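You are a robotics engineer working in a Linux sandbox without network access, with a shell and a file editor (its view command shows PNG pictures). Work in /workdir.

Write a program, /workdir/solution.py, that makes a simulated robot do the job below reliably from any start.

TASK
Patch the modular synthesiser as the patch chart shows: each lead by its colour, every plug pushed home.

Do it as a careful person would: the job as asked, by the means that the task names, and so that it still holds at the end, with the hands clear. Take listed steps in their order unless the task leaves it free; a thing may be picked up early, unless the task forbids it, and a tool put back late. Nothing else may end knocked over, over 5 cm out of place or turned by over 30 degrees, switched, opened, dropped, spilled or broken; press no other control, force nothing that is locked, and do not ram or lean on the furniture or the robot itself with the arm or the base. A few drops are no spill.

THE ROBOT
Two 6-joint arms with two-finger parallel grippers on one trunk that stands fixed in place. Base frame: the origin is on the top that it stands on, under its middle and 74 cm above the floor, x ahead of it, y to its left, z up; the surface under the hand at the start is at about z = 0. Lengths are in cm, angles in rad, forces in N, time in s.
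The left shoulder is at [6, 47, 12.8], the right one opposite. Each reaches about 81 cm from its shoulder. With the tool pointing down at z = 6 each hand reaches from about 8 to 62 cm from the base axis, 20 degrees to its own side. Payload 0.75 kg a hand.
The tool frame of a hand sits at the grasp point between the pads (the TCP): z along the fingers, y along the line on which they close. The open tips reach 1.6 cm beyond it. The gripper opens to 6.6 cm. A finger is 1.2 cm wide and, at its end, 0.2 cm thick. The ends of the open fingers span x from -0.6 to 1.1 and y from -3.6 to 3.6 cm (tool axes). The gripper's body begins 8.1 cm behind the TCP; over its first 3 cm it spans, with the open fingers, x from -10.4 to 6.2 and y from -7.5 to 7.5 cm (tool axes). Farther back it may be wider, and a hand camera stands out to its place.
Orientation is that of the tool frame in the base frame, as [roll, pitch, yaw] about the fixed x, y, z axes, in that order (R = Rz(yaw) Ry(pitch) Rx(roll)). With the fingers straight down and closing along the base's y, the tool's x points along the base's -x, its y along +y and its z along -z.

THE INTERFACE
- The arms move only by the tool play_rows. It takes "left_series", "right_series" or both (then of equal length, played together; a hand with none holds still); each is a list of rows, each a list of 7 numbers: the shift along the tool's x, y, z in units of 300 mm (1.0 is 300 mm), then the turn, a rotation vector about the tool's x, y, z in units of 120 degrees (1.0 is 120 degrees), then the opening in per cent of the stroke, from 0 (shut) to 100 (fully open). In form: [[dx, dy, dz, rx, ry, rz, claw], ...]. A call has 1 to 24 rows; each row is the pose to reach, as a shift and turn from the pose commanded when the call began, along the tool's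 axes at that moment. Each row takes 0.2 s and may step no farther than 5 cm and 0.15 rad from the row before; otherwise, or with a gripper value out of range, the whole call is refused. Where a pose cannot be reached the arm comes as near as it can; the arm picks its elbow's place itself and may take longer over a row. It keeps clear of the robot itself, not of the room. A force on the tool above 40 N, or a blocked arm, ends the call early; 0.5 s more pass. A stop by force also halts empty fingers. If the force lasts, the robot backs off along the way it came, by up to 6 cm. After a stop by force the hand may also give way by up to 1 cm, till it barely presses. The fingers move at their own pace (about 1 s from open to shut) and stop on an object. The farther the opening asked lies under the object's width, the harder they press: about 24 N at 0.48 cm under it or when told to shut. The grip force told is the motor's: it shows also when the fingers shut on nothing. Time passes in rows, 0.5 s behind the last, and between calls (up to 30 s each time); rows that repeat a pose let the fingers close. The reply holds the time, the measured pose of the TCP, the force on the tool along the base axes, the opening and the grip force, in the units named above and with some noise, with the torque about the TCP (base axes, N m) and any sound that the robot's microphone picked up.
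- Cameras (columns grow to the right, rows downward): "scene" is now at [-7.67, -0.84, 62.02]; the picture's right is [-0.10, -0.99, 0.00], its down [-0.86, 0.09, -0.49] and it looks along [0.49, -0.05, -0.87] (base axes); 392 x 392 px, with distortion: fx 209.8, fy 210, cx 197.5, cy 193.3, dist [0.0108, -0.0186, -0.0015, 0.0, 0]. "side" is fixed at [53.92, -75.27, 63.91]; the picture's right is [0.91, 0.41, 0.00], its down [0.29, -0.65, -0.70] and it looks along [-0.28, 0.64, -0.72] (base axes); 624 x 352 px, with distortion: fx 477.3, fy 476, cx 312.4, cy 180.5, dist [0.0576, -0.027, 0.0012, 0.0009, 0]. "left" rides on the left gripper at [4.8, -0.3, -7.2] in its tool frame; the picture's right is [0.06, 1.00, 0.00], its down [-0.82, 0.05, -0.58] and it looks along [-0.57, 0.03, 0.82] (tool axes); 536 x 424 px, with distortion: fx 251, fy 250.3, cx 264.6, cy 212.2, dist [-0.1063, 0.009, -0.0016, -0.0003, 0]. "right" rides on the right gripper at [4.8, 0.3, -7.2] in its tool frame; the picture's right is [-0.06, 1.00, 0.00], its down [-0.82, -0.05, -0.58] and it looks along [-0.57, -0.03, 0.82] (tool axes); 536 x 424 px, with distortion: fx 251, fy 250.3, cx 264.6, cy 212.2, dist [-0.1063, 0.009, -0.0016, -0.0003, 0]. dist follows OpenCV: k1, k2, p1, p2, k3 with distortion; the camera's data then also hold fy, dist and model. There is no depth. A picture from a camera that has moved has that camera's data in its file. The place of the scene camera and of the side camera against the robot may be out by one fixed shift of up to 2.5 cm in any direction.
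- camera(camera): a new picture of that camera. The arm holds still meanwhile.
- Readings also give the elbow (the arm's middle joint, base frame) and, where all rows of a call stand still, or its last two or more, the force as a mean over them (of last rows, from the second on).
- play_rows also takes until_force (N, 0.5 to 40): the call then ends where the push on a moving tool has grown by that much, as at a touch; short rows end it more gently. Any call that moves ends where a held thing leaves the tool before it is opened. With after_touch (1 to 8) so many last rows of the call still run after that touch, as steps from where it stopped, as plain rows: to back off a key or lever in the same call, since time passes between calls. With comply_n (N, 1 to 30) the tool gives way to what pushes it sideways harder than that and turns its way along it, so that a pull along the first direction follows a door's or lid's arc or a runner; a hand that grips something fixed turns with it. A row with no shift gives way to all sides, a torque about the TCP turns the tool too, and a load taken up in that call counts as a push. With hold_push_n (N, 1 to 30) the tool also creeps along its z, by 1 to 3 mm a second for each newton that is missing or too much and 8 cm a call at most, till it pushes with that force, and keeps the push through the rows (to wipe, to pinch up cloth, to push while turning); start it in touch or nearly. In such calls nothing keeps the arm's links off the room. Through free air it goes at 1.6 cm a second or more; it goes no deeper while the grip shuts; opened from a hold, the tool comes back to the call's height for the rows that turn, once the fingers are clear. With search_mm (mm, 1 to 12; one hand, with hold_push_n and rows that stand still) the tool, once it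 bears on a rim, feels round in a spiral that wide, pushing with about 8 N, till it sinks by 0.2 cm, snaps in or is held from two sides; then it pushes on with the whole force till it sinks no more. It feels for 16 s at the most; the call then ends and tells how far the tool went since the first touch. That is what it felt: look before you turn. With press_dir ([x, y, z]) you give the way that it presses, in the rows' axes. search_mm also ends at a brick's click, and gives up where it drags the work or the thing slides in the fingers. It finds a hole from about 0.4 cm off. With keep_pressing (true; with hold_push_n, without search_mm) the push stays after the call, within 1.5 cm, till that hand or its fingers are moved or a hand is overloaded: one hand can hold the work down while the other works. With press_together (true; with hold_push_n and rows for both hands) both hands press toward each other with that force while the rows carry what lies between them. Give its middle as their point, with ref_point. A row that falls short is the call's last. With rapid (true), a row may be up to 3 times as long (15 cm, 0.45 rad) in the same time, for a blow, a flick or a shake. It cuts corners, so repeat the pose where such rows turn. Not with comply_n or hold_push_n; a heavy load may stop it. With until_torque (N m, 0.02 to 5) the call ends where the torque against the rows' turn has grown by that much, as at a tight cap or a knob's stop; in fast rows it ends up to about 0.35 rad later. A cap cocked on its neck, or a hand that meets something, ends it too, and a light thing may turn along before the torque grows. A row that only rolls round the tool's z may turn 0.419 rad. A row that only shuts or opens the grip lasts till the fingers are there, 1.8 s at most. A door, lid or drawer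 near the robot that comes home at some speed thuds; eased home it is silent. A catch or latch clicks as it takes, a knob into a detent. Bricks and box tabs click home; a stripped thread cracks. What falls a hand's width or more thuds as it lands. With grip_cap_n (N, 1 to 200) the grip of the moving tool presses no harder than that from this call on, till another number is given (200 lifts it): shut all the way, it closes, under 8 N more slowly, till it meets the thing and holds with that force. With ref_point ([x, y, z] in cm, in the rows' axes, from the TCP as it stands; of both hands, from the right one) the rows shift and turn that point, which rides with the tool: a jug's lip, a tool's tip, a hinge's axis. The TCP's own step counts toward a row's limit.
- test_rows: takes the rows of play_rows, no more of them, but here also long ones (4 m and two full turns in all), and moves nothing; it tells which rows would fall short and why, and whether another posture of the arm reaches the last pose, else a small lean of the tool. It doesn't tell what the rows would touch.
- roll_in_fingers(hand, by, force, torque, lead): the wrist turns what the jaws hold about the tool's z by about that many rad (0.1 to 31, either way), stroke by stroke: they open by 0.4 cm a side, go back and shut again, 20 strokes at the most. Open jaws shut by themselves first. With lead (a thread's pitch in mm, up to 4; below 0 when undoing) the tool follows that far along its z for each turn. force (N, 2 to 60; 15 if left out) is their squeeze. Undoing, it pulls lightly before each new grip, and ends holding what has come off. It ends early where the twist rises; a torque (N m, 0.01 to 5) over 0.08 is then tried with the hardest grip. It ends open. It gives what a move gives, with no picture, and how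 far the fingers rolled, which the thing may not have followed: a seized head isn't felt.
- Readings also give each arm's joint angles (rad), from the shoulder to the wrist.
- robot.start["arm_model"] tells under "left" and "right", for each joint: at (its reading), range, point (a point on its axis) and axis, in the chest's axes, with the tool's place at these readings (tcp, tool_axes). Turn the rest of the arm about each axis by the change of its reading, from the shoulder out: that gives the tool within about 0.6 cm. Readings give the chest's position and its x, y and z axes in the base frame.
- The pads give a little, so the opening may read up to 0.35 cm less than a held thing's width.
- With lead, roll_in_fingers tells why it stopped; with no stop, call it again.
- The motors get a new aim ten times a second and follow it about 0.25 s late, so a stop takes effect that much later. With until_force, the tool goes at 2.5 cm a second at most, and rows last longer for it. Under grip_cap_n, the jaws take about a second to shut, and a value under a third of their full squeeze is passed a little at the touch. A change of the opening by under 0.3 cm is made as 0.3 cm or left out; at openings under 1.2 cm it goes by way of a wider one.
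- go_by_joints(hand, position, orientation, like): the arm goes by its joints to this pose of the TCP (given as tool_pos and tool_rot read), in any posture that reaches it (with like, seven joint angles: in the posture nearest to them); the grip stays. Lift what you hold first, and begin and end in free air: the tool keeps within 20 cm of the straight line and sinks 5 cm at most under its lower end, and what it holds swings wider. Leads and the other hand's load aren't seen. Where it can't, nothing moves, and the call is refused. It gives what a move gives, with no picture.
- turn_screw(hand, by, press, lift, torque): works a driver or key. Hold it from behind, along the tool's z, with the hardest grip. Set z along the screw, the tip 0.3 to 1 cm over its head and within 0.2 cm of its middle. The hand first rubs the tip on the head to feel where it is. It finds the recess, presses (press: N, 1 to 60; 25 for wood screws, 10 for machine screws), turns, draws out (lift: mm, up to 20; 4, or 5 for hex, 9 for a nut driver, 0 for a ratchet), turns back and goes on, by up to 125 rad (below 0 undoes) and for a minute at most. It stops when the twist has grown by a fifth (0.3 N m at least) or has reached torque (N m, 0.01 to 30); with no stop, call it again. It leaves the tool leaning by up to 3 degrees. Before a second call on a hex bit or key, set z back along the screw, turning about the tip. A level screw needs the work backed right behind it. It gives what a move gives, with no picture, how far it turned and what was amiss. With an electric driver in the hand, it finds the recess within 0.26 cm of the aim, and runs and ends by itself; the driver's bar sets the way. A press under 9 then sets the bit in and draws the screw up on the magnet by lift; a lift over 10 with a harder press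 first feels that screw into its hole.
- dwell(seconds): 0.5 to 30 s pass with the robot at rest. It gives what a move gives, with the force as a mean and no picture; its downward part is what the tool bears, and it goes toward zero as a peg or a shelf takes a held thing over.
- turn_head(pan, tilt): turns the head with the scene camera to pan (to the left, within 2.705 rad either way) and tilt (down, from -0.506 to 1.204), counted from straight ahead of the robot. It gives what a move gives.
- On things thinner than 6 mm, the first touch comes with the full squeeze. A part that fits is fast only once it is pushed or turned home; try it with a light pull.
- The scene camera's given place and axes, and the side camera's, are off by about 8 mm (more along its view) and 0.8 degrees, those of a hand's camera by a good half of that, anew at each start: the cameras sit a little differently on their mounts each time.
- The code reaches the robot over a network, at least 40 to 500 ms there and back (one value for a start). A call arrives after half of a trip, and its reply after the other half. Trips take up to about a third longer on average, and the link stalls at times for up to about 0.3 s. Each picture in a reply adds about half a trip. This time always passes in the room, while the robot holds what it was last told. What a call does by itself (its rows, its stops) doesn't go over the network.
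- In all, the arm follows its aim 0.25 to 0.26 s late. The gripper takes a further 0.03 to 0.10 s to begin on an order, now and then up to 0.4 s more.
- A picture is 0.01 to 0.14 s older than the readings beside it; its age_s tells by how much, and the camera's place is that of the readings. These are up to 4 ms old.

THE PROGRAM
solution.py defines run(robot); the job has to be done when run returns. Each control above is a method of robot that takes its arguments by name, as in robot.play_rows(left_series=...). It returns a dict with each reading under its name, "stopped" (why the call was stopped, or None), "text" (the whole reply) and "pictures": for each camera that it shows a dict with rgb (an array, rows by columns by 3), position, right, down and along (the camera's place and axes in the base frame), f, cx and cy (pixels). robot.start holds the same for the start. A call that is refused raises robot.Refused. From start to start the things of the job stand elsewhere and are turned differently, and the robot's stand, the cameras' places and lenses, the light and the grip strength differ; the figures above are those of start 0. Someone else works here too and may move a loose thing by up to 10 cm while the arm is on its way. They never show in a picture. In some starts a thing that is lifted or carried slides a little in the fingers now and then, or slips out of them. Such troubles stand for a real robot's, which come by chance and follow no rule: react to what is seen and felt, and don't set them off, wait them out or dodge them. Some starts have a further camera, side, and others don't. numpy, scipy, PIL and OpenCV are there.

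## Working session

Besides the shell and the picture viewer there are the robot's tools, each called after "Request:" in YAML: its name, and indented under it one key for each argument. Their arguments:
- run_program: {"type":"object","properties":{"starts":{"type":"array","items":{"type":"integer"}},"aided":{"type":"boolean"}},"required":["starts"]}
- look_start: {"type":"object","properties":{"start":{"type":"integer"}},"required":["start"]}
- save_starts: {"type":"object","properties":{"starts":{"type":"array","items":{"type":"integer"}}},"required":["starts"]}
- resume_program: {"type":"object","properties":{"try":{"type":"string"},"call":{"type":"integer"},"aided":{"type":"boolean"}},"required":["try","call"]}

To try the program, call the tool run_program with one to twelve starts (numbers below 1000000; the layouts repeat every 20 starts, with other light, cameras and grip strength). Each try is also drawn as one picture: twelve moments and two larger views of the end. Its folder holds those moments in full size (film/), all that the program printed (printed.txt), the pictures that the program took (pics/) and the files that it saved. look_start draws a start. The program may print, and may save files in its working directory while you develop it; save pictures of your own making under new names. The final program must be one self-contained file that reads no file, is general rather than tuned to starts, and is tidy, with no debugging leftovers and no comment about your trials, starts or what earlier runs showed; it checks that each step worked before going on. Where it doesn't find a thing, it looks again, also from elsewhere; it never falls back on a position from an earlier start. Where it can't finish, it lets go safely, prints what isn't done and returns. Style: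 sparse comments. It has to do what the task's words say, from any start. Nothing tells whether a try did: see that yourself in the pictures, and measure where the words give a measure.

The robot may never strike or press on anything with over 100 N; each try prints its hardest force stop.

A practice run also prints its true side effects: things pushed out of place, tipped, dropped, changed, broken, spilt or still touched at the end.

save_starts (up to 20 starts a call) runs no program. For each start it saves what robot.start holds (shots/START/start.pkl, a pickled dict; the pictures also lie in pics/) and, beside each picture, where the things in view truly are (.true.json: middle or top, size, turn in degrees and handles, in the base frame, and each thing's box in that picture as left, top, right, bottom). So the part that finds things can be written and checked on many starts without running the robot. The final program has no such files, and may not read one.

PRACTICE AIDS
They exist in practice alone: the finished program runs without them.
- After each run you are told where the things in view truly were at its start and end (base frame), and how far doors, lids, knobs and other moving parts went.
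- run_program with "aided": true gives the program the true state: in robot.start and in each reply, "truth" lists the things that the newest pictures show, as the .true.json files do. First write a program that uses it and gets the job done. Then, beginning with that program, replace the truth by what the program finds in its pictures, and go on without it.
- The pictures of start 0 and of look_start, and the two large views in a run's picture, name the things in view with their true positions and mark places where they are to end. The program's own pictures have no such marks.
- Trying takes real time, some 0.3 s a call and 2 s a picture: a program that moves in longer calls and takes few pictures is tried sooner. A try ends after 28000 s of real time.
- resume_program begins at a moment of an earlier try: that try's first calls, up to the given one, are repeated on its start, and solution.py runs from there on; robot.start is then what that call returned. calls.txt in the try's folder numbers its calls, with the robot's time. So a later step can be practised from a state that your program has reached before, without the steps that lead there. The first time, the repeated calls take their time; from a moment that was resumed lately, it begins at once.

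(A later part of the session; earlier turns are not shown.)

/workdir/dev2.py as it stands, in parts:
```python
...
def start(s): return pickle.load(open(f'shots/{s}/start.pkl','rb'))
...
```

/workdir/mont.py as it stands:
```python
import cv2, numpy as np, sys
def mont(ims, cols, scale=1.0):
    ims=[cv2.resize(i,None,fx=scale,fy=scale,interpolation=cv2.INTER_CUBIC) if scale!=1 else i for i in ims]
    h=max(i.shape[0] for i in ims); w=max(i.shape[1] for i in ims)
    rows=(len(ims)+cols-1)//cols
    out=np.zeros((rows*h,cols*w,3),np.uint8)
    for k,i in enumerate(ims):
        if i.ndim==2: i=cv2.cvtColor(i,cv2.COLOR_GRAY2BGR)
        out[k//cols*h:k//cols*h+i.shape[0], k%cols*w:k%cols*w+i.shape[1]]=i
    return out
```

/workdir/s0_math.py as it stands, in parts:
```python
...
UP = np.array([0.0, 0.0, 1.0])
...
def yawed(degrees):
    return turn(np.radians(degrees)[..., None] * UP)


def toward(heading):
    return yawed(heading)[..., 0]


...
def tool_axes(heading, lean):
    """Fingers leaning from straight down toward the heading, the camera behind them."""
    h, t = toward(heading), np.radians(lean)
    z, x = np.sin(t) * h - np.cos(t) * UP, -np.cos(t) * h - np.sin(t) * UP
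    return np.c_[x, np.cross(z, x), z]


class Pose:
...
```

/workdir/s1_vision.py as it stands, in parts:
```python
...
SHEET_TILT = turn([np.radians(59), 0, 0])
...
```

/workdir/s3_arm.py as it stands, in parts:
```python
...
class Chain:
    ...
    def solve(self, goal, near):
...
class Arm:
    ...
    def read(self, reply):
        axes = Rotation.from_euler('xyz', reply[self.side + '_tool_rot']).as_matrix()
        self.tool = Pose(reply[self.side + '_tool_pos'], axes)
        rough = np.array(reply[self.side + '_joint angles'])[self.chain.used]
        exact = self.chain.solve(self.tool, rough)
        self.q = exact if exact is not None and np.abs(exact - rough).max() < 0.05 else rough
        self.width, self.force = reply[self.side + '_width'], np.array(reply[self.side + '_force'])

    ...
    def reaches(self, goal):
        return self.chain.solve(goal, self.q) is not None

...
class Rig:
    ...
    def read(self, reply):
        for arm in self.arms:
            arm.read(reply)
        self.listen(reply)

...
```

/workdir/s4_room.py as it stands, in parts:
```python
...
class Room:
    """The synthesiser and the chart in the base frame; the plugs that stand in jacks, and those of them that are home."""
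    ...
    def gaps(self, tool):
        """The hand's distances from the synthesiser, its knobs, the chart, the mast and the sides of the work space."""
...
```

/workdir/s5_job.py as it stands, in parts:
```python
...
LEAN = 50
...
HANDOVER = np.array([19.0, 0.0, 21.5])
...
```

```bash
cd /workdir && cat devhooks.py build.py t45.py n.sh e6.py e7.py e8.py; ls runs; ls old
```

```text
import pickle, time, os, traceback
np.set_printoptions(precision=2, suppress=True, linewidth=220)
LOG = []
NOTES = open('notes.txt', 'w')
NOW = dict(t=0, calls=0, pics=0, truth=[])


def note(*a):
    print(f"[{NOW['calls']} p{NOW['pics']}]", *[round(x, 2) if isinstance(x, float) else x for x in a], file=NOTES, flush=True)


def trace_play(rig, aims, reply):
    for arm in aims:
        LOG.append(dict(call=NOW['calls'], side=arm.side, aim=arm.aim, q=arm.q, force=arm.force, width=arm.width, sag=arm.sag,
                        mean=reply.get(arm.side + '_mean force'), moment=reply[arm.side + '_moment'], p=arm.tool.p, R=arm.tool.R))
    extra = [l for l in reply['text'].split('\n') if not l.startswith(('left_', 'right_', 'chest', 'head', 't:', 'left joints', 'right joints'))]
    if extra:
        note('TEXT', extra)


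def trace_look(rig, arm, pic):
    pic.number = NOW['pics']
    LOG.append(dict(call=NOW['calls'], pic=NOW['pics'], look=arm.side, eye=(pic.pose.p, pic.pose.R), tool=(pic.tool.p, pic.tool.R), truth=NOW['truth']))


def mark(pic, px, colour=(0, 255, 0)):
    LOG.append(dict(pic=getattr(pic, 'number', 0), marks=(px.astype('f4'), colour)))


def mark_plug(pic, eye, plug):
    mark(pic, pic.project(np.r_[silhouette(plug.p, plug.R[:, 2], eye)[0], [plug @ [0, 0, PIN]]], eye), (255, 255, 0))


def true_plugs(colour):
    return [(t['centre'], t['tilt']) for t in NOW['truth'] if t['name'] == colour + ' plug']


class Counted:
    def __init__(self, robot):
        self.r, self.start, self.Refused = robot, robot.start, robot.Refused

    def __getattr__(self, name):
        def call(**kw):
            o = getattr(self.r, name)(**kw)
            NOW['calls'] += 1
            NOW['pics'] += name == 'camera'
            NOW['t'] = o.get('t', NOW['t'])
            if o.get('truth') and name == 'camera':
                NOW['truth'] = o['truth']
            return o
        return call


def checkpoint(job, label):
    robot, job.rig.robot = job.rig.robot, None
    scene = job.scene
    with open(f"state_{NOW['calls']}.pkl", 'wb') as f:
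        P = pickle.Pickler(f)
        P.dump(flatten(job, {}))
    job.rig.robot = robot
    note('CHECKPOINT', label, 't', NOW['t'])


def flatten(o, seen):
    if isinstance(o, Picture):
        return {'__pic': {**o.data, 'position': o.pose.p}}
    if type(o).__name__ in ('Pose', 'Arm', 'Chain', 'Rig', 'Job', 'Room'):
        if id(o) not in seen:
            seen[id(o)] = d = {'__cls': type(o).__name__}
            d.update({k: flatten(v, seen) for k, v in vars(o).items()})
        return seen[id(o)]
    if isinstance(o, (list, tuple)):
        return type(o)(flatten(v, seen) for v in o)
    if isinstance(o, dict):
        return {k: flatten(v, seen) for k, v in o.items()}
    return o


def inflate(o, seen):
    if isinstance(o, dict) and '__pic' in o:
        return Picture(o['__pic'])
    if isinstance(o, dict) and '__cls' in o:
        if id(o) not in seen:
            seen[id(o)] = x = object.__new__(globals()[o['__cls']])
            x.__dict__.update({k: inflate(v, seen) for k, v in o.items() if k != '__cls'})
        return seen[id(o)]
    if isinstance(o, (list, tuple)):
        return type(o)(inflate(v, seen) for v in o)
    if isinstance(o, dict):
        return {k: inflate(v, seen) for k, v in o.items()}
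    return o


real_run = globals().get('run')


def run(robot):
    robot = Counted(robot)
    t0 = time.time()
    try:
        if 'STATE' in globals():
            import base64
            NOW['calls'] = STATE[0]
            job = inflate(pickle.loads(base64.b64decode(STATE[1])), {})
            job.rig.robot = robot
            for arm in job.rig.arms: arm.foot = arm.chain.points[1] * [1, 1, 0]
            resumed(job)
        else:
            (globals().get('experiment') or real_run)(robot)
    except Exception:
        note(traceback.format_exc())
        print(traceback.format_exc().splitlines()[-1])
    finally:
        note('t', NOW['t'], 'real time', time.time() - t0, 'cpu', time.process_time())
        pickle.dump(LOG, open('log.pkl', 'wb'))
DEV_PATIENCE = 14


def count_setback():
    NOW['setbacks'] = NOW.get('setbacks', 0) + 1
    if NOW['setbacks'] > DEV_PATIENCE:
        raise RuntimeError('too many setbacks')
import sys,glob,re,base64
args=sys.argv[1:]
src=''.join(open(f).read() for f in sorted(glob.glob('s[0-9]_*.py')))
if args and args[0]=='final':
    src=''.join(l for l in src.splitlines(True) if not l.rstrip().endswith('#dev'))
else:
    src+=open('devhooks.py').read()
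    for a in args:
        if a.endswith('.py'): src+='\n'+open(a).read()
        elif ':' in a:
            r,c=a.split(':'); f=glob.glob(f'runs/{r}*/state_{c}.pkl')[0]
            src+=f'\nSTATE=({c},{base64.b64encode(open(f,"rb").read())!r})\n'
compile(src,'solution.py','exec'); open('solution.py','w').write(src); print(len(src.splitlines()),'lines')
exec(open('t44.py').read().split("if __name__")[0])
note=mark_plug=true_plugs=lambda *a:None
def look(r,k):
    f=picfiles(r)[k]; side=f.split('_')[-1][:-4]; pic=load(f)
    pic.tool=pic.pose@MOUNT[side].inv(); pic.pose=pic.tool@eye_of(r,side); return pic
job=object.__new__(Job)
if __name__=='__main__':
  ims=[]
  for a in sys.argv[1:]:
    r,col,ks=a.split(':'); r=r.replace('_','_start'); plug,planes=plug_at(HANDOVER,-UP),[]
    for k in map(int,ks.split(',')):
        pic=look(r,k); t=time.time(); seen=job.hanging_plug(pic,col,plug,0.15)
        im=canvas(pic,2)
        if seen:
            plug=seen; planes.append(unit(np.cross(plug.p-pic.pose.p,plug.R[:,2])))
            sh=fit_plug(col,[(pic,pic.pose)],plug,.01,.001)[1][0]
            print(r,k,middle_of(plug).round(1),plug.R[:,2].round(2),'tilt',degrees_between(plug.R[:,2],-UP).round(),'share',round(sh,2),'t',round(time.time()-t,1))
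            dots(im,pic.project(np.r_[silhouette(plug.p,plug.R[:,2],pic.pose)[0],[plug@[0,0,PIN]]],pic.pose),2,(0,255,255),.8)
            if len(planes)>=2:
                axis=np.linalg.lstsq(np.r_[planes,0.04*np.eye(3)],np.r_[[0]*len(planes),0.04*plug.R[:,2]],rcond=None)[0]
                p2=job.hanging_plug(pic,col,plug_at(middle_of(plug),axis),0.015)
                print('    two views',unit(axis).round(2),p2 and (middle_of(p2).round(1),fit_plug(col,[(pic,pic.pose)],p2,.01,.001)[1][0].round(2)))
        else: print(r,k,'none',round(time.time()-t,1))
        c=(pic.project(middle_of(plug),pic.pose)*2).astype(int); c=np.clip(c,[120,120],[950,720]); im=im[c[1]-120:c[1]+120,c[0]-120:c[0]+120].copy()
        cv2.putText(im,f'{r[-3:]} {k}',(4,16),0,0.5,(0,0,255),1); ims.append(im)
  cv2.imwrite('v/a.png',mont(ims,6))
#!/bin/bash
# n.sh [run] [grep pattern] : condensed notes
d=$(ls -td runs/*|head -1); [ "$1" != last ] && d=$(ls -td runs/$1*|head -1)
grep -v '^  ' $d/notes.txt | grep -E "${2:-.}" | sed 's/np.float64//g; s/  */ /g; s/\[ /[/g' | cut -c1-${W:-200}
def resumed(job): job.work()
def state(job, arm, colour='yellow'):
    job.rig.look(job.rig.other(arm))
    s=[t for t in NOW['truth'] if 'synthes' in t['name']]
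    note('TOOL', arm.tool.p, 'F', arm.force, arm.width, 'synth', [(t['centre'], t['yaw'], t['tilt']) for t in s], [(t['centre'], t['yaw'], t['tilt']) for t in NOW['truth'] if t['name']==colour+' plug'])
def resumed(job):
    rig, room = job.rig, job.room
    arm = rig.right
    rig.left.opening = STROKE
    job.travel({rig.left: Pose([17, -1, 9], tool_axes(-55, 35))})
    state(job, arm)
    start = Pose([26.5,-17.5,8], arm.tool.R)
    for k in range(0, 13):
        rig.go(arm, Pose(start.p+1.5*k*UP, tool_axes(heading_of(-start.R[:,0]), k*1.5)), speed=1, free=False)
        state(job, arm)
def resumed(job):
    job.missed = []
    rig = job.rig
    for k in range(6):
        note('ATTEMPT', k)
        if k == 0: job.missed = [-np.eye(3) * [1, 1, -1] @ yawed(77.)]
        if k == 2: job.missed = [job.facing(rig.left, 55, 50)] * 2
        if k == 3: job.missed = [job.facing(rig.left, 55, 50)]
        if k == 4: job.missed = [job.facing(rig.left, 55, 50), job.facing(rig.left, 85, 50)]
        if k == 5: job.missed = [job.facing(rig.left, 55, 50), job.facing(rig.left, 55, 50), job.facing(rig.left, 85, 50)]
        s = job.attempt(job.take, rig.left, 'green')
        print(k, s)
        rig.grip(rig.left, STROKE)
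        rig.go(rig.left, backed(rig.left.tool, 5))
002_start0
003_start0
004_start0
005_start20
005_start21
005_start22
005_start23
005_start24
005_start25
005_start26
005_start27
005_start28
005_start29
006_start30
006_start32
006_start36
006_start39
007_start0
008_start0
009_start0
010_start0
011_start0
012_start0
013_start0
014_start0
015_start0
016_start0
017_start0
018_start0
019_start0
020_start0
021_start0
022_start0
022_start21
023_start21
024_start40
024_start41
024_start42
024_start43
024_start44
024_start45
025_start46
025_start47
025_start48
025_start49
025_start50
025_start51
025_start52
025_start53
025_start54
025_start55
025_start56
025_start61
026_start53
027_start53
028_start53
029_start53
030_start57
030_start58
030_start59
030_start64
030_start67
030_start68
030_start70
030_start72
030_start73
030_start75
030_start76
030_start81
031_start101
031_start84
031_start87
031_start88
031_start89
031_start90
031_start91
031_start92
031_start93
031_start95
031_start96
031_start97
032_start101
033_start200
033_start202
033_start203
033_start205
033_start206
033_start207
033_start214
033_start215
033_start218
033_start219
final_a.py
s3_v1.py
s4_v1.py
s5_job_019.py
s5_v1.py
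v24
v25
v30
v32
```

```bash
cd /workdir && sed -n 515,535p s5_job.py; cat t44.py; nproc; free -g | head -2; for r in 033_start203 033_start206 033_start214 033_start200 033_start202; do echo == $r; cat runs/$r/printed.txt | head -40; done
```

```text
    def inspect(self):
        """Looks at every plug that was put in, and strikes off those that are not home."""
        rig, room = self.rig, self.room
        views, heights = [], dict.fromkeys(room.plugs)
        for arm in rig.arms:
            arm.opening = STROKE
        for arm, across, height in ((rig.left, -7, 11), (rig.right, 3, 11), (rig.left, -2, 14), (rig.right, 8, 14)):
            tool = self.overlook(arm, across, height)
            doubtful = [jack for jack, proud in heights.items() if proud is None or proud > 0.15]
            if tool and doubtful:
                self.travel({arm: tool, rig.other(arm): self.parked(rig.other(arm))})
                views.append(self.view(arm))
                heights.update({jack: self.proud_by(views, room.plugs[jack], jack) for jack in doubtful})
        for jack, proud in heights.items() if sum(map(bool, views)) > 1 else ():
            if proud is None or proud > 0.24:
                room.home.discard(jack)
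            if proud is None:
                del room.plugs[jack]

    # ------------------------------------------------------------ plugging in

exec(open('dev2.py').read())
S=start(0); MOUNT={s:Arm(S,s).mount for s in ('left','right')}
EYES={}
def eye_of(r,side):
    if (r,side) not in EYES:
        F=picfiles(r); EYES[r,side]=finger_outline(STROKE).fit(load(F[1 if side=='left' else 2]),MOUNT[side],0.55,0.008)[0]
    return EYES[r,side]
NOM=plug_at(PADS+(GRIP_FROM_FACE-BODY/2)*UPRIGHT_AXIS,UPRIGHT_AXIS)
def crop(pic,eye,plug,col,text):
    px=pic.project(silhouette(plug.p,plug.R[:,2],eye)[0],eye); m=pic.mask(col); x0,y0=225,90
    A=(255*(pic.data['rgb'][y0:y0+160,x0:x0+80,::-1]/255.)**.55).astype('u1'); B=(np.dstack([m,m,np.maximum(m,.5*pic.screened(col))])[y0:y0+160,x0:x0+80]*255).astype('u1')
    i=cv2.resize(np.hstack([A,B]),None,fx=2.2,fy=2.2,interpolation=cv2.INTER_CUBIC)
    dots(i,px-[x0,y0],2.2,(0,255,255),.8); dots(i,px-[x0-80,y0],2.2,(255,0,255),1)
    cv2.putText(i,text,(4,16),0,0.5,(0,0,255),1); return i
CASES=[('033_start203','blue',(92,94,116,171,173,403,409)),('033_start206','red',(30,32,34,36,38))]
if __name__=='__main__':
    ims=[]
    for r,col,ks in CASES:
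        F=picfiles(r)
        for k in ks:
            pic=load(F[k]); eye=eye_of(r,F[k].split('_')[-1][:-4])
            for sh,sw in ((.25,.1),(.7,.2)):
                plug,(s,)=fit_plug(col,[(pic,eye)],NOM,sh,sw)
                a=np.degrees(np.arctan2(plug.R[0,2],plug.R[2,2])); print(r,k,round(s,2),plug.p.round(2),a.round())
            ims.append(crop(pic,eye,plug,col,f'{k} {s:.2f} {a:.0f}'))
    cv2.imwrite('v/a.png',mont(ims,4))
2
               total        used        free      shared  buff/cache   available
Mem:               3           0           3           0           0           3
== 033_start203
Setback: the held plug is not made out.
Setback: the held plug is not made out.
Setback: no plug hangs where it can be taken.
Setback: no plug hangs where it can be taken.
Setback: no plug hangs where it can be taken.
Setback: the held plug is not made out.
Setback: no plug hangs where it can be taken.
Setback: no plug hangs where it can be taken.
Setback: no plug hangs where it can be taken.
Setback: the plug does not line up with its jack.
Setback: the plug sits badly in the fingers.
Setback: no plug hangs where it can be taken.
Setback: no plug hangs where it can be taken.
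Setback: the hanging plug has got away.
Setback: the held plug is not made out.
Setback: the panel is not made out.
Setback: a move was cut short: stopped in row 5 (right hand): the force on the tool passed its limit at 50 N (the readings are from after the stop); the commanded pose is now the measured one.
Setback: the plug is not where it was.
Setback: no plug hangs where it can be taken.
Setback: no plug hangs where it can be taken.
Setback: a move was cut short: stopped in row 9 (right hand): the force on the tool passed its limit at 45 N (the readings are from after the stop); the commanded pose is now the measured one.
Setback: the plug is not where it was.
Setback: the plug is not where it was.
Setback: no plug hangs where it can be taken.
Setback: a move was cut short: stopped in row 6 (right hand): the force on the tool passed its limit at 51 N (the readings are from after the stop); the commanded pose is now the measured one.
Setback: the plug is not where it was.
Setback: the plug is not where it was.
Setback: the plug is not where it was.
solution.py:327: RuntimeWarning: invalid value encountered in cast
  cv2.fillConvexPoly(mask, pic.project(chart @ SHEET, pic.pose).round().astype('i4'), 0)
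Setback: the blue lead is not found where it can be taken.
Not done: blue.
== 033_start206
Setback: the held plug is not made out.
Setback: the plug is not in its jack.
Setback: the hanging plug was missed.
Setback: no plug hangs where it can be taken.
Setback: no plug hangs where it can be taken.
Setback: no plug hangs where it can be taken.
Setback: no plug hangs where it can be taken.
Setback: no plug hangs where it can be taken.
Setback: no plug hangs where it can be taken.
Setback: the plug was missed.
Setback: the plug was missed.
Setback: the plug was missed.
Setback: the plug is not where it was.
Setback: the plug was missed.
Setback: the plug was missed.
Setback: the plug was missed.
Setback: the plug was missed.
Setback: the plug is not where it was.
Setback: a move was cut short: stopped in row 15 (left hand): the arm was blocked (hand on the other arm); the commanded pose is now the measured one.
Setback: the plug was missed.
Setback: the left hand cannot reach [2.1 7.4 1.7].
Setback: the plug is not where it was.
Setback: the left hand cannot reach [2.1 7.4 1.7].
Setback: the left hand cannot reach [2.1 7.4 1.7].
Setback: a move was cut short: out of reach.
Setback: the left hand cannot reach [2.1 7.4 1.7].
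Setback: the left hand cannot reach [2.1 7.3 1.7].
Setback: the left hand cannot reach [2.1 7.4 1.7].
Setback: the left hand cannot reach [2.1 7.4 1.7].
Setback: the plug was missed.
Setback: the plug was missed.
Setback: the plug was missed.
Setback: the plug was missed.
Setback: the plug was missed.
Setback: the plug was missed.
Setback: the plug was missed.
Setback: the plug was missed.
Setback: a move was cut short: out of reach.
Setback: the left hand cannot reach [2.1 7.4 1.7].
Setback: the left hand cannot reach [2.1 7.4 1.7].
== 033_start214
Setback: the plug is not home.
Setback: the plug is not home.
Setback: the plug is not home.
Setback: the plug is not home.
Setback: the plug is not home.
Setback: the plug is not home.
Setback: the plug is not home.
Setback: the plug is not home.
All leads are patched.
== 033_start200
Setback: the plug is not home.
All leads are patched.
== 033_start202
Setback: the plug sits badly in the fingers.
All leads are patched.
```

```bash
cd /workdir && for r in 030 031; do for d in runs/${r}_*; do echo "$d: $(grep -c SETBACK $d/notes.txt) $(grep SETBACK $d/notes.txt | sed 's/.*SETBACK //' | sort | uniq -c | tr '\n' ';') $(tail -1 $d/notes.txt | cut -c1-80)"; done; done
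```

```text
runs/030_start57: 1       1 the plug is not home; [608 p183] t 865.3 real time 2742.36 cpu 55.2
runs/030_start58: 0  [539 p161] t 795.6 real time 2439.77 cpu 46.26
runs/030_start59: 0  [516 p155] t 762.5 real time 2445.22 cpu 45.4
runs/030_start64: 1       1 the plug sits badly in the fingers; [590 p176] t 1015.0 real time 3051.09 cpu 53.83
runs/030_start67: 1       1 the plug is not home; [569 p161] t 884.9 real time 2733.69 cpu 47.6
runs/030_start68: 2       1 a move was cut short: stopped in row 1 (left hand): the force on the tool passed its limit at 40 N (the readings are from after the stop); the commanded pose is now the measured one;      1 the plug sits badly in the fingers; [613 p183] t 804.5 real time 2659.24 cpu 51.61
runs/030_start70: 1       1 the plug sits badly in the fingers; [611 p180] t 852.9 real time 2736.64 cpu 50.18
runs/030_start72: 0  [558 p169] t 853.4 real time 2671.55 cpu 48.21
runs/030_start73: 15       6 no plug hangs where it can be taken;      5 the hanging plug has got away;      3 the held plug is not made out;      1 the plug is not where it was; [980 p339] t 1503.5 real time 4563.77 cpu 91.74
runs/030_start75: 15      12 no plug hangs where it can be taken;      2 the hanging plug has got away;      1 the held plug is not made out; [703 p251] t 1265.2 real time 3401.15 cpu 69.47
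runs/030_start76: 0  [562 p168] t 749.0 real time 2479.63 cpu 48.31
runs/030_start81: 0  [627 p193] t 1064.4 real time 3397.7 cpu 56.17
runs/031_start101: 6       4 the hanging plug was missed;      2 the held plug is not made out; [717 p225] t 1016.4 real time 2517.29 cpu 64.9
runs/031_start84: 1       1 the panel is not made out; [603 p183] t 898.6 real time 2129.72 cpu 57.02
runs/031_start87: 1       1 the plug is not home; [550 p160] t 1011.1 real time 2324.1 cpu 51.38
runs/031_start88: 0  [584 p176] t 823.2 real time 2109.65 cpu 56.76
runs/031_start89: 0  [598 p178] t 928.6 real time 2272.47 cpu 54.08
runs/031_start90: 0  [562 p165] t 999.2 real time 2523.64 cpu 52.19
runs/031_start91: 0  [568 p167] t 810.4 real time 1975.77 cpu 51.31
runs/031_start92: 0  [601 p181] t 810.1 real time 2036.41 cpu 57.81
runs/031_start93: 0  [577 p175] t 904.8 real time 2178.46 cpu 55.59
runs/031_start95: 0  [552 p159] t 1014.0 real time 2270.4 cpu 50.42
runs/031_start96: 0  [565 p166] t 825.5 real time 2085.3 cpu 52.61
runs/031_start97: 0  [516 p152] t 703.9 real time 1766.62 cpu 47.75
```

```bash
cd /workdir && cat t41.py; python3 t41.py 030 031 | cut -c1-220 | tail -70
```

```text
import re,glob,sys,numpy as np,pickle
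np.set_printoptions(precision=2,suppress=True,linewidth=220)
def nums(s): return [float(x) for x in re.findall(r'-?\d+\.\d*(?:e-?\d+)?|-?\d+',s)]
rows=[]
for d in sorted(sum([glob.glob(f'runs/{r}_*') for r in sys.argv[1:]],[])):
    L=[l.replace('np.float64','') for l in open(d+'/notes.txt')]
    log=pickle.load(open(d+'/log.pkl','rb'))
    force={e['call']:e['force'][2] for e in log if 'force' in e}
    i=0
    while i<len(L):
        if 'HOVER' in L[i] and ('] push' in L[i+1]):
            call=int(L[i][1:].split()[0]); rest=[force[c] for c in range(call,call-4,-1) if c in force][0]
            h=nums(L[i].split('HOVER')[1]); j=i+1; seq=[]; snap=False
            while '] push' in L[j] or '] stir' in L[j] or 'TEXT' in L[j]:
                if 'TEXT' in L[j]: snap|='snap' in L[j]
                else:
                    v=nums(L[j].split(']',1)[1]); seq.append(('stir' in L[j],v[0],v[1],-v[2],v[5]-rest))
                j+=1
            rows.append((d[5:],call,h,seq,snap)); i=j
        else: i+=1
print(len(rows),'pushes',sum(r[4] for r in rows),'snapped')
for ok in (True,False):
    H=np.array([r[2][:3] for r in rows if r[4]==ok]); print(ok,'hover mean',H.mean(0),'sd',H.std(0))
clean=0
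for d,c,h,seq,snap in rows:
    pre=[]
    for s in seq:
        if s[3]>=0.45: break
        pre.append(s)
    if any(s[0] for s in pre) or not snap:
        print(d,c,'OK ' if snap else 'MISS',np.array(h[:2]),' '.join(f"{'S' if s[0] else ''}{s[3]:.2f}/{s[4]:.0f}" for s in seq[:len(pre)+1]))
    else: clean+=1
print(clean,'clean')
251 pushes 227 snapped
True hover mean [-0.01  0.05  0.58] sd [0.09 0.09 0.15]
False hover mean [-0.    0.02  0.58] sd [0.07 0.09 0.18]
030_start57 86 MISS [ 0.04 -0.04] -0.17/-1 0.12/0 0.15/3 0.16/5 S0.17/7 0.17/8 S0.20/9 0.20/12
030_start57 410 MISS [-0.04 -0.08] -0.28/-0 0.09/-1 0.31/2 0.46/3
030_start58 178 MISS [ 0.03 -0.01] -0.02/-2 0.03/1 0.04/3 0.05/6 S0.09/7 0.08/9 S0.17/9 0.18/12
030_start58 197 OK  [-0.11  0.13] -0.42/1 -0.12/2 0.08/1 0.05/6 S0.09/3 0.47/3
030_start67 279 MISS [ 0.13 -0.07] -0.12/-1 0.15/-1 0.17/5 S0.38/-1 0.39/1 0.50/3
030_start70 360 OK  [-0.07  0.16] -0.35/1 -0.00/0 0.09/6 S0.36/3 0.39/5 S0.82/0
030_start70 545 MISS [-0.04  0.08] -0.36/0 0.03/1 0.06/4 0.07/8 S0.10/7 0.14/10 S0.32/10 0.35/12
030_start72 176 MISS [-0.05  0.02] -0.18/-0 0.03/2 0.03/1 0.03/5 S0.04/4 0.04/9 S0.05/8 0.04/10 S0.06/11 0.06/14
030_start72 317 MISS [-0.04  0.13] -0.20/0 0.06/0 0.04/2 0.04/5 S0.04/7 0.04/7 S0.07/9 0.10/10 S0.13/11 0.13/14
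030_start73 66 OK  [ 0.07 -0.05] -0.30/1 0.14/-0 0.10/4 S0.41/2 0.46/2
030_start73 490 MISS [0.01 0.  ] -0.22/-1 0.06/-1 0.26/2 0.27/5 S0.29/4 0.26/6 S0.30/8 0.32/12
030_start73 629 MISS [0.05 0.15] -0.45/1 -0.16/1 -0.00/0 0.24/1 0.25/6 S0.26/5 0.25/8 S0.28/9 0.29/12
030_start75 73 OK  [-0.03  0.1 ] -0.24/0 -0.00/2 0.01/5 S0.38/2 0.41/6 S0.73/2
030_start76 173 MISS [-0.1  -0.05] -0.64/0 -0.30/0 -0.04/0 0.03/1 0.04/5 S0.05/3 0.05/8 S0.04/9 0.05/11 S0.07/12
030_start81 307 MISS [0.01 0.12] -0.13/1 0.03/3 0.04/4 S0.05/6 0.06/8 S0.10/7 0.12/12
030_start81 429 OK  [-0.05 -0.  ] -0.15/-1 0.07/2 0.09/5 S0.41/-1 0.48/5
030_start81 460 MISS [0.05 0.07] -0.83/1 -0.47/1 -0.22/-1 0.12/-0 0.09/1 0.12/3 0.14/7 S0.26/10 0.29/11
031_start84 296 MISS [-0.06  0.14] -0.49/0 -0.19/0 0.09/0 0.12/4 0.13/8 S0.13/7 0.12/9 S0.15/9 0.15/13
031_start87 168 OK  [-0.03  0.04] -0.19/1 0.10/1 0.10/5 S0.44/1 0.59/1
031_start87 295 MISS [-0.1  -0.11] 0.01/-1 0.11/-0 0.26/-0 0.46/4
031_start87 390 MISS [-0.07 -0.07] -0.24/0 -0.02/-0 0.06/4 S0.08/3 0.09/8 S0.10/6 0.11/9 S0.18/9 0.19/14
031_start88 304 MISS [0.03 0.15] -0.25/-0 0.03/-0 0.03/3 0.03/6 S0.07/7 0.07/10 S0.09/8 0.09/13
031_start88 426 OK  [0.09 0.06] -0.17/0 0.05/2 0.04/6 S0.36/2 0.75/0
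031_start89 269 MISS [-0.06  0.14] -0.05/0 0.04/2 0.05/7 S0.08/5 0.10/7 S0.14/9 0.15/13
031_start89 385 MISS [ 0.12 -0.03] 0.03/-1 0.04/2 0.05/4 0.07/7 S0.09/7 0.10/12
031_start89 426 MISS [-0.13  0.07] 0.06/-0 -0.10/0 0.04/3 0.05/3 0.06/8 S0.09/9 0.09/11 S0.15/12
031_start89 445 OK  [-0.02  0.16] -0.23/0 -0.10/1 0.10/1 0.16/5 S0.42/4 0.53/7
031_start89 533 MISS [ 0.15 -0.  ] -0.31/-2 -0.23/-0 0.02/-0 0.02/3 0.00/7 S0.02/7 0.05/8 S0.09/10 0.09/14
031_start89 576 OK  [ 0.05 -0.04] -0.13/-0 0.08/2 0.12/8 S0.42/-0 0.77/0
031_start91 410 OK  [ 0.17 -0.07] -0.13/-1 0.10/1 0.12/2 0.14/5 S0.42/2 0.42/5 S0.77/3
031_start92 239 OK  [0.14 0.14] -0.40/-1 -0.11/0 0.13/2 0.16/6 S0.44/2 0.50/7
031_start92 554 MISS [ 0.04 -0.04] -0.17/-1 0.25/-0 0.19/3 0.20/4 S0.21/5 0.24/7 S0.30/11 0.30/13
031_start93 537 MISS [0.04 0.12] -0.22/-0 0.09/-0 0.07/2 0.07/5 S0.12/6 0.11/8 S0.16/9 0.18/12
031_start95 173 MISS [0.   0.04] -0.18/2 -0.02/2 0.08/5 S0.09/4 0.08/7 S0.10/6 0.11/10 S0.13/8 0.14/12
031_start96 392 MISS [-0.1  -0.16] -0.57/1 -0.34/1 -0.10/1 0.09/3 0.11/7 S0.11/6 0.11/7 S0.12/6 0.12/10 S0.16/12
216 clean
```

```bash
cd /workdir && for s in 030_start64 030_start68 030_start70 031_start101; do echo == $s; W=170 ./n.sh $s 'SETBACK|taken|CHECK|HOVER|\] plug ' | grep -B9 -A3 'SETBACK the \(plug sits\|held\)' | cut -c1-170; done; python3 - <<'E'
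import re,glob,numpy as np
A=[]
for d in glob.glob('/workdir/runs/03[01]_*'):
    for l in open(d+'/notes.txt'):
        if 'HOVER' in l: A.append(float(l.split()[-1]))
print(np.percentile(A,[0,1,5,25,50,75,95,99,100]))
E
```

```text
== 030_start64
[21 p10] CHECKPOINT red t 44.9
[35 p16] taken 0.83 [1.71 0. 2.11] 50.69
[35 p16] CHECKPOINT red t 69.8
[39 p16] CHECKPOINT red t 80.8
[52 p22] taken 0.83 [1.67 0. 1.73] 67.95
[52 p22] CHECKPOINT red t 101.9
[56 p22] CHECKPOINT over (0, 0) t 112.5
[58 p24] plug [(0.5435366365931095), (0.6614938125656052)] in hand [1.79 0.04 1.7 ] [0.94 0.01 0.33] face [-15.43 -3.17 4. ] axis [0.04 -0.42] [([36.8, 1.6, 12.2], 7), ([
[58 p24] SETBACK the plug sits badly in the fingers
[58 p24] CHECKPOINT red t 112.5
[62 p24] CHECKPOINT red t 125.2
[79 p32] taken 0.83 [1.64 0. 1.94] 60.99
== 030_start68
[275 p84] CHECKPOINT blue t 372.9
[277 p84] CHECKPOINT over (1, 1) t 379.6
[279 p86] plug [(0.8306572163522858), (0.08571428571428572)] in hand [1.39 0.06 2.32] [0.76 0.02 0.65] face [-8.87 -6.11 4.39] axis [0. -0.01] [([33.0, -3.8, 6.1], 1), ([
[284 p88] plug [(0.8772194721816295), (0.0)] in hand [1.48 0.06 2.21] [0.83 0.02 0.55] face [-7.63 -4.21 1.88] axis [-0.03 -0.12] [([33.0, -3.8, 6.1], 1), ([28.4, 6.4, 8.
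[284 p88] HOVER [-0.06 -0.27 0.49] 6.97 angle 56.45
[289 p90] plug [(0.7787505221050065), (0.14285714285714288)] in hand [1.61 0.05 1.99] [0.91 0.01 0.42] face [-7.67 -4.25 1.9 ] axis [-0.04 -0.14] [([33.0, -3.8, 6.1], 1),
[289 p90] HOVER [-0.11 -0.35 0.52] 8.57 angle 65.02
[294 p92] plug [(0.4814275231271697), (0.1142857142857143)] in hand [1.81 0.01 1.76] [0.95 0. 0.3 ] face [-7.73 -4.17 1.81] axis [-0.03 -0.13] [([33.0, -3.8, 6.1], 1), ([
[294 p92] HOVER [-0.15 -0.26 0.42] 7.7 angle 72.55
[294 p92] SETBACK the plug sits badly in the fingers
[294 p92] CHECKPOINT blue t 394.1
[296 p92] CHECKPOINT over (3, 0) t 400.3
[312 p96] CHECKPOINT blue t 416.5
== 030_start70
[53 p23] taken 0.86 [1.48 -0. 2.24] 49.68
[53 p23] CHECKPOINT red t 81.0
[57 p23] CHECKPOINT over (0, 0) t 90.6
[59 p25] plug [(0.5142857142857143), (0.58)] in hand [1.73 0.02 1.83] [0.83 -0. 0.56] face [-14.66 -1.95 4.5 ] axis [-0.07 -0.09] [([28.1, 17.9, 10.7], 6), ([34.7, 8.7, 1
[64 p27] plug [(0.5033095023000818), (0.54)] in hand [1.69 0.02 1.79] [0.83 -0.01 0.56] face [-12.71 0.32 2.04] axis [0.01 0. ] [([30.4, 16.2, 8.2], 1), ([34.7, 8.8, 12.3
[64 p27] HOVER [0. 0.22 0.64] 0.31 angle 55.8
[80 p28] CHECKPOINT red t 115.1
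[84 p28] CHECKPOINT over (1, 0) t 127.4
[86 p30] plug [(0.5743586485172995), (0.3842961729530531)] in hand [2.4 0.1 1.65] [0.95 0.06 0.31] face [-6.65 -3.05 4.34] axis [0.04 -0.39] [([30.2, 16.2, 6.1], 0), ([27
[86 p30] SETBACK the plug sits badly in the fingers
[86 p30] CHECKPOINT red t 127.4
[88 p30] CHECKPOINT over (0, 0) t 134.9
[104 p34] CHECKPOINT red t 152.5
== 031_start101
[257 p78] CHECKPOINT blue t 366.4
[274 p85] taken 0.77 [1.21 -0. 2.14] 51.08
[274 p85] CHECKPOINT blue t 391.5
[278 p85] CHECKPOINT blue t 401.4
[291 p91] taken 0.77 [1.69 0. 2.2 ] 49.07
[291 p91] CHECKPOINT blue t 415.2
[295 p91] CHECKPOINT over (3, 0) t 424.9
[297 p93] plug [(0.23973650329585222), (0.5470898038732115)] in hand [2. 0.06 1.71] [0.73 0.02 0.68] face [2.31 -4.06 4.99] axis [-0.04 0.08] [([28.1, -5.4, 11.1], 5), ([
[297 p93] plug [(0.24087978915801037), (0.5267816971795994)] in hand [2. 0.06 1.71] [0.73 0.02 0.69] face [2.31 -4.05 4.99] axis [-0.04 0.09] [([28.1, -5.4, 11.1], 5), ([
[297 p93] SETBACK the held plug is not made out
[297 p93] CHECKPOINT blue t 424.9
[301 p93] CHECKPOINT blue t 436.1
[314 p99] taken 0.83 [1.76 0. 2.26] 48.44
[314 p99] CHECKPOINT blue t 449.8
[318 p99] CHECKPOINT over (3, 0) t 459.4
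[320 p101] plug [(0.46657156939890765), (0.425618975913166)] in hand [1.89 0.05 1.76] [0.72 0.06 0.69] face [2.64 -3.92 5.06] axis [-0.09 0.07] [([28.1, -5.7, 11.2], 7), 
[325 p103] plug [(0.38676787944015906), (0.30853815997985895)] in hand [1.89 0.02 1.85] [0.73 0.03 0.69] face [2.29 0.38 1.89] axis [0.04 0.02] [([32.4, -6.2, 8.1], 1), (
[325 p103] plug [(0.38693002450105013), (0.3085198904223249)] in hand [1.89 0.02 1.85] [0.73 0.03 0.69] face [2.29 0.38 1.89] axis [0.04 0.02] [([32.4, -6.2, 8.1], 1), ([
[325 p103] SETBACK the held plug is not made out
[325 p103] CHECKPOINT blue t 465.3
[329 p103] CHECKPOINT blue t 476.3
[342 p109] taken 0.78 [1.86 0. 2.15] 49.88
[35.83  37.093 43.245 49.95  52.63  55.635 61.22  66.539 72.55 ]
```

```bash
cd /workdir && cat t42.py | head -50; python3 t42.py 030 031 | tail -20; cat dev2.py | head -40
```

```text
import re,glob,sys,numpy as np,pickle
np.set_printoptions(precision=3,suppress=True,linewidth=220)
def nums(s): return [float(x) for x in re.findall(r'-?\d+\.\d*(?:e-?\d+)?|-?\d+',s)]
R=[]
for d in sorted(sum([glob.glob(f'runs/{r}_*') for r in sys.argv[1:]],[])):
    L=[l.replace('np.float64','') for l in open(d+'/notes.txt')]
    log=pickle.load(open(d+'/log.pkl','rb'))
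    looks={e['pic']:e for e in log if 'look' in e}
    plays={e['call']:e for e in log if 'force' in e}
    for i,l in enumerate(L):
        if 'HOVER' in l and '] push' in L[i+1]:
            pk=int(l.split()[1][1:-1]); call=int(l[1:].split()[0])
            pl=[x for x in L[i-4:i] if '] plug ' in x][-1]
            face=np.array(nums(pl.split('face')[1].split('axis')[0])); ax=np.array(nums(pl.split('axis')[1].split(']')[0]))
            h=np.array(nums(l.split('HOVER')[1])[:3]); tip=face[:2]+1.4*ax; jack=tip-h[:2]
            mid=face[:2]-1.3*ax-jack
            j=i+1; seq=[]; snap=False; stir=False
            while '] push' in L[j] or '] stir' in L[j] or 'TEXT' in L[j]:
                if 'TEXT' in L[j]: snap|='snap' in L[j]
                else:
                    v=nums(L[j].split(']',1)[1]); seq.append(v[:3]); stir|=('stir' in L[j] and -v[2]<.45)
                j+=1
            seq=np.array(seq); first=seq[np.argmax(-seq[:,2]>-0.02)]
            side=plays[call+1]['side']
            T=[t for t in looks[pk-1]['truth']+looks[pk]['truth'] if t['name'].endswith('plug')]
            syn=[t for t in looks[pk]['truth']+looks[pk-1]['truth'] if 'synthesiser' in t['name']]
            if not syn: continue
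            s=syn[0]; a=np.radians(s['yaw']); Rz=np.array([[np.cos(a),-np.sin(a)],[np.sin(a),np.cos(a)]])
            J=np.array(s['centre'][:2])+Rz@jack
            t=min(T,key=lambda t:np.linalg.norm(np.array(t['centre'])-[*J,8]))
            c=np.array(t['centre'])
            later=[u for k in range(pk+1,pk+12) if k in looks for u in looks[k]['truth'] if u['name']==t['name'] and u['centre'][2]<6.2 and np.linalg.norm(np.array(u['centre'][:2])-c[:2])<1]
            if not later: continue
            true=Rz.T@(c[:2]-np.array(later[0]['centre'][:2]))
            R.append((side=='left',snap and not stir,*(true-mid),*(Rz.T@first[:2]),*h[:2],*ax,t['tilt'],round(jack[1])))
R=np.array(R,float); print(len(R))
for name,m in (('all',R[:,0]>-1),('left',R[:,0]==1),('right',R[:,0]==0),('clean',R[:,1]==1),('rim',R[:,1]==0),('rim left',(R[:,1]==0)&(R[:,0]==1)),('rim right',(R[:,1]==0)&(R[:,0]==0)),('row0',R[:,-1]==0),('row1',R[:,-1]!=0)):
    print(f'{name:10s}',m.sum(),'err',R[m,2:4].mean(0),R[m,2:4].std(0),'drift',R[m,4:6].mean(0),R[m,4:6].std(0),'hover',R[m,6:8].mean(0),'axis',R[m,8:10].mean(0),'tilt',R[m,10].mean().round(2),'clean',R[m,1].mean().round(2))
print(R[R[:,1]==0][:,[0,2,3,4,5,6,7,8,9,10,11]].round(2))
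 [ 0.    0.08  0.04  0.02  0.07 -0.05 -0.    0.02 -0.02  0.    0.  ]
 [ 1.   -0.07 -0.03 -0.08  0.05  0.05  0.07  0.   -0.02  2.   -4.  ]
 [ 0.    0.06  0.06  0.05  0.13 -0.06  0.14  0.01 -0.    1.    0.  ]
 [ 0.    0.06 -0.04  0.02  0.04 -0.03  0.04  0.01 -0.    1.    0.  ]
 [ 1.    0.03 -0.11 -0.22 -0.11 -0.1  -0.11 -0.01  0.    1.   -4.  ]
 [ 0.    0.03 -0.11 -0.13  0.08 -0.07 -0.07  0.01 -0.02  1.    0.  ]
 [ 0.   -0.03  0.05  0.07  0.09  0.03  0.15 -0.    0.    2.    0.  ]
 [ 0.    0.06 -0.06  0.01  0.03  0.09  0.06  0.02 -0.    1.    0.  ]
 [ 0.    0.08  0.01  0.05  0.1  -0.06  0.14  0.01 -0.02  1.    0.  ]
 [ 0.   -0.06 -0.12  0.16 -0.05  0.12 -0.03  0.02 -0.02  0.    0.  ]
 [ 1.    0.07  0.03 -0.18  0.05 -0.13  0.07 -0.02 -0.    1.   -4.  ]
 [ 1.    0.02 -0.13  0.04 -0.07 -0.02  0.16  0.    0.01  2.   -4.  ]
 [ 1.   -0.08 -0.1  -0.08  0.08  0.15 -0.   -0.01 -0.04  2.   -4.  ]
 [ 0.    0.   -0.04  0.04  0.05  0.05 -0.04  0.02 -0.03  1.   -4.  ]
 [ 0.   -0.08 -0.09  0.06 -0.    0.17 -0.07  0.   -0.02  0.    0.  ]
 [ 1.    0.02 -0.19 -0.08  0.01  0.14  0.14  0.01  0.    1.   -4.  ]
 [ 0.   -0.03  0.05  0.03  0.03  0.04 -0.04  0.02 -0.03  0.   -4.  ]
 [ 0.   -0.06 -0.02  0.08  0.06  0.04  0.12  0.    0.    1.   -4.  ]
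 [ 0.   -0.07 -0.07 -0.02  0.07  0.    0.04  0.01 -0.02  1.    0.  ]
 [ 0.    0.04 -0.04  0.08  0.14 -0.1  -0.16 -0.02  0.01  6.    0.  ]]
import json,pickle,glob,time,sys,os
from mont import mont
for _f in sorted(glob.glob('s[0-9]_*.py')): exec(compile(open(_f).read(),_f,'exec'))
np.set_printoptions(precision=3,suppress=True,linewidth=200)
GAINS={}
def load(path,balance=True):
    j=json.load(open(path.replace('.png','.json')))
    j={k:(np.array(v,float) if isinstance(v,list) else v) for k,v in j.items()}
    j['rgb']=cv2.imread(path)[:,:,::-1].copy()
    if not balance: return Picture(j)
    d=os.path.dirname(path); cam=path.split('_')[-1]; key=(d,cam)
    if key not in GAINS: GAINS[key]=load(sorted(glob.glob(d+'/*_'+cam))[0],False).white_balance()
    return Picture(j,GAINS[key])
def start(s): return pickle.load(open(f'shots/{s}/start.pkl','rb'))
def truth(s):
    th={}
    for f in sorted(glob.glob(f'shots/{s}/pics/*.true.json')):
        for t in json.load(open(f))['things']: th[(t['name'],tuple(t['centre']))]=t
    return list(th.values())
def toolpose(o,n): return Pose(o[n+'_tool_pos'],Rotation.from_euler('xyz',o[n+'_tool_rot']).as_matrix())
def canvas(pic,sc=1.5,gamma=.75):
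    im=cv2.resize(pic.data['rgb'][:,:,::-1],None,fx=sc,fy=sc,interpolation=cv2.INTER_CUBIC); return (255*(im/255.)**gamma).astype('uint8')
def dots(im,px,sc,c=(0,255,0),r=1):
    for x in np.reshape(px,(-1,2)): cv2.circle(im,tuple(int(v) for v in np.clip(((x+.5)*sc-.5)*8,-9e4,9e4).round()),int(r*8),c,-1,cv2.LINE_AA,3)
def rundir(r): return sorted(glob.glob('runs/*'),key=os.path.getmtime)[-1] if r=='last' else sorted(glob.glob(f'runs/{r}*'))[0]
def picfiles(r): return [None]+[f for f in sorted(glob.glob(rundir(r)+'/pics/*.png'),key=lambda f:int(f.split('/')[-1].split('_')[0])) if '/000_' not in f]
def runlog(r): return pickle.load(open(rundir(r)+'/log.pkl','rb'))
def runpic(r,k):
    pic=load(picfiles(r)[k])
    for e in runlog(r):
        if e.get('pic')==k and 'look' in e: pic.pose,pic.tool,pic.truth=Pose(*e['eye']),Pose(*e['tool']),e['truth']
    return pic
```

```bash
cd /workdir && python3 t42.py 030 031 | head -10; cat > t46.py <<'E'
exec(open('dev2.py').read())
note=lambda *a:None
S=start(0); L=Arm(S,'left'); Rr=Arm(S,'right')
job=object.__new__(Job); room=job.room=Room()
room.synth=Pose([33,0,5],yawed(np.array(-90.))); room.chart=Pose([55,0,0],yawed(np.array(-90.))@SHEET_TILT)
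for ang in (50,60,90,75,110):
  for sw in (-75,-60,-45,0,30,45,60):
    arm=L; heading=(-100+sw)*arm.sign
    above, lean = (np.interp(abs(ang), [LEAN, 90], span) for span in ([16.5, 20.5], [17, 32]))
    place = HANDOVER + above * UP - 5.7 * toward(heading)
    ok=[more for more in (0,5,10,15,20) if arm.reaches(Pose(place,tool_axes(heading,lean+more)))]
    t=Pose(place,tool_axes(heading,lean+(ok[0] if ok else 0)))
    print(ang,sw,ok,room.gaps(t)[3].round(1),arm.chain.solve(t,arm.q))
for x,y in ((28,10),(33,0),(38,-10),(28,-5)):
    print(x,y,[l for l in range(50,90,3) if L.reaches(Pose([x,y,7.5],tool_axes(-20,l)))])
E
python3 t46.py
```

```text
251
all        251 err [ 0.014 -0.046] [0.058 0.058] drift [-0.003  0.016] [0.085 0.066] hover [-0.005  0.052] axis [ 0.001 -0.002] tilt 1.33 clean 0.86
left       120 err [-0.005 -0.048] [0.055 0.055] drift [-0.049  0.01 ] [0.073 0.064] hover [0.004 0.063] axis [-0.001  0.001] tilt 1.25 clean 0.9
right      131 err [ 0.032 -0.045] [0.055 0.061] drift [0.04  0.021] [0.071 0.067] hover [-0.013  0.042] axis [ 0.002 -0.004] tilt 1.4 clean 0.82
clean      216 err [ 0.015 -0.048] [0.059 0.057] drift [-0.003  0.01 ] [0.085 0.062] hover [-0.007  0.055] axis [ 0. -0.] tilt 1.35 clean 1.0
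rim        35 err [ 0.012 -0.034] [0.052 0.065] drift [-0.003  0.054] [0.085 0.073] hover [0.003 0.034] axis [ 0.003 -0.012] tilt 1.17 clean 0.0
rim left   12 err [ 0.014 -0.063] [0.045 0.067] drift [-0.085  0.022] [0.069 0.072] hover [0.002 0.059] axis [-0.008 -0.01 ] tilt 1.5 clean 0.0
rim right  23 err [ 0.011 -0.019] [0.055 0.058] drift [0.04  0.071] [0.056 0.067] hover [0.004 0.021] axis [ 0.008 -0.013] tilt 1.0 clean 0.0
row0       134 err [ 0.028 -0.041] [0.055 0.061] drift [0.023 0.014] [0.081 0.072] hover [-0.011  0.046] axis [ 0.001 -0.003] tilt 1.38 clean 0.83
row1       117 err [-0.001 -0.052] [0.058 0.053] drift [-0.033  0.018] [0.078 0.058] hover [0.002 0.058] axis [-0. -0.] tilt 1.26 clean 0.9
50 -75 [] 21.9 None
50 -60 [] 21.4 None
50 -45 [] 21.0 None
50 0 [0, 5, 10, 15, 20] 17.0 [ 1.172  0.283  0.679  0.169  1.925 -0.495]
50 30 [0, 5, 10, 15, 20] 13.5 [ 1.325  0.209  0.791 -0.031  1.847  0.09 ]
50 45 [0, 5, 10, 15, 20] 11.0 [ 1.402  0.251  0.729 -0.132  1.891  0.383]
50 60 [0, 5, 10, 15, 20] 9.6 [ 1.466  0.355  0.561 -0.225  1.999  0.65 ]
60 -75 [] 22.9 None
60 -60 [] 22.3 None
60 -45 [] 21.9 None
60 0 [0, 5, 10, 15, 20] 17.4 [ 1.154  0.248  0.71   0.208  1.874 -0.498]
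60 30 [0, 5, 10, 15, 20] 13.7 [ 1.329  0.168  0.828 -0.039  1.786  0.091]
60 45 [0, 5, 10, 15, 20] 11.1 [ 1.416  0.213  0.762 -0.162  1.836  0.387]
60 60 [0, 5, 10, 15, 20] 9.4 [ 1.488  0.325  0.587 -0.274  1.956  0.65 ]
90 -75 [] 26.2 None
90 -60 [] 25.6 None
90 -45 [] 24.9 None
90 0 [0, 5, 10, 15, 20] 18.6 [ 1.098  0.149  0.804  0.328  1.718 -0.521]
90 30 [0, 5, 10, 15] 14.1 [ 1.34   0.053  0.935 -0.063  1.599  0.098]
90 45 [0, 5, 10, 15, 20] 11.2 [ 1.462  0.108  0.862 -0.259  1.668  0.41 ]
90 60 [0, 5, 10, 15, 20] 9.0 [ 1.556  0.238  0.672 -0.426  1.821  0.663]
75 -75 [] 24.5 None
75 -60 [] 23.9 None
75 -45 [] 23.3 None
75 0 [0, 5, 10, 15, 20] 17.9 [ 1.127  0.197  0.757  0.267  1.796 -0.507]
75 30 [0, 5, 10, 15, 20] 13.9 [ 1.334  0.109  0.882 -0.05   1.693  0.094]
75 45 [0, 5, 10, 15, 20] 11.1 [ 1.439  0.159  0.812 -0.209  1.752  0.396]
75 60 [0, 5, 10, 15, 20] 9.2 [ 1.522  0.281  0.629 -0.35   1.889  0.655]
110 -75 [] 26.2 None
110 -60 [] 25.6 None
110 -45 [] 24.9 None
110 0 [0, 5, 10, 15, 20] 18.6 [ 1.098  0.149  0.804  0.328  1.718 -0.521]
110 30 [0, 5, 10, 15] 14.1 [ 1.34   0.053  0.935 -0.063  1.599  0.098]
110 45 [0, 5, 10, 15, 20] 11.2 [ 1.462  0.108  0.862 -0.259  1.668  0.41 ]
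110 60 [0, 5, 10, 15, 20] 9.0 [ 1.556  0.238  0.672 -0.426  1.821  0.663]
28 10 [50, 53, 56, 59, 62, 65, 68, 71, 74, 77, 80, 83, 86, 89]
33 0 [50, 53, 56, 59, 62, 65, 68, 71, 74, 77, 80, 83, 86, 89]
38 -10 [50, 53, 56, 59, 62, 65, 68, 71, 74, 77, 80, 83, 86, 89]
28 -5 [50, 53, 56, 59, 62, 65, 68, 71, 74, 77, 80, 83, 86, 89]
```

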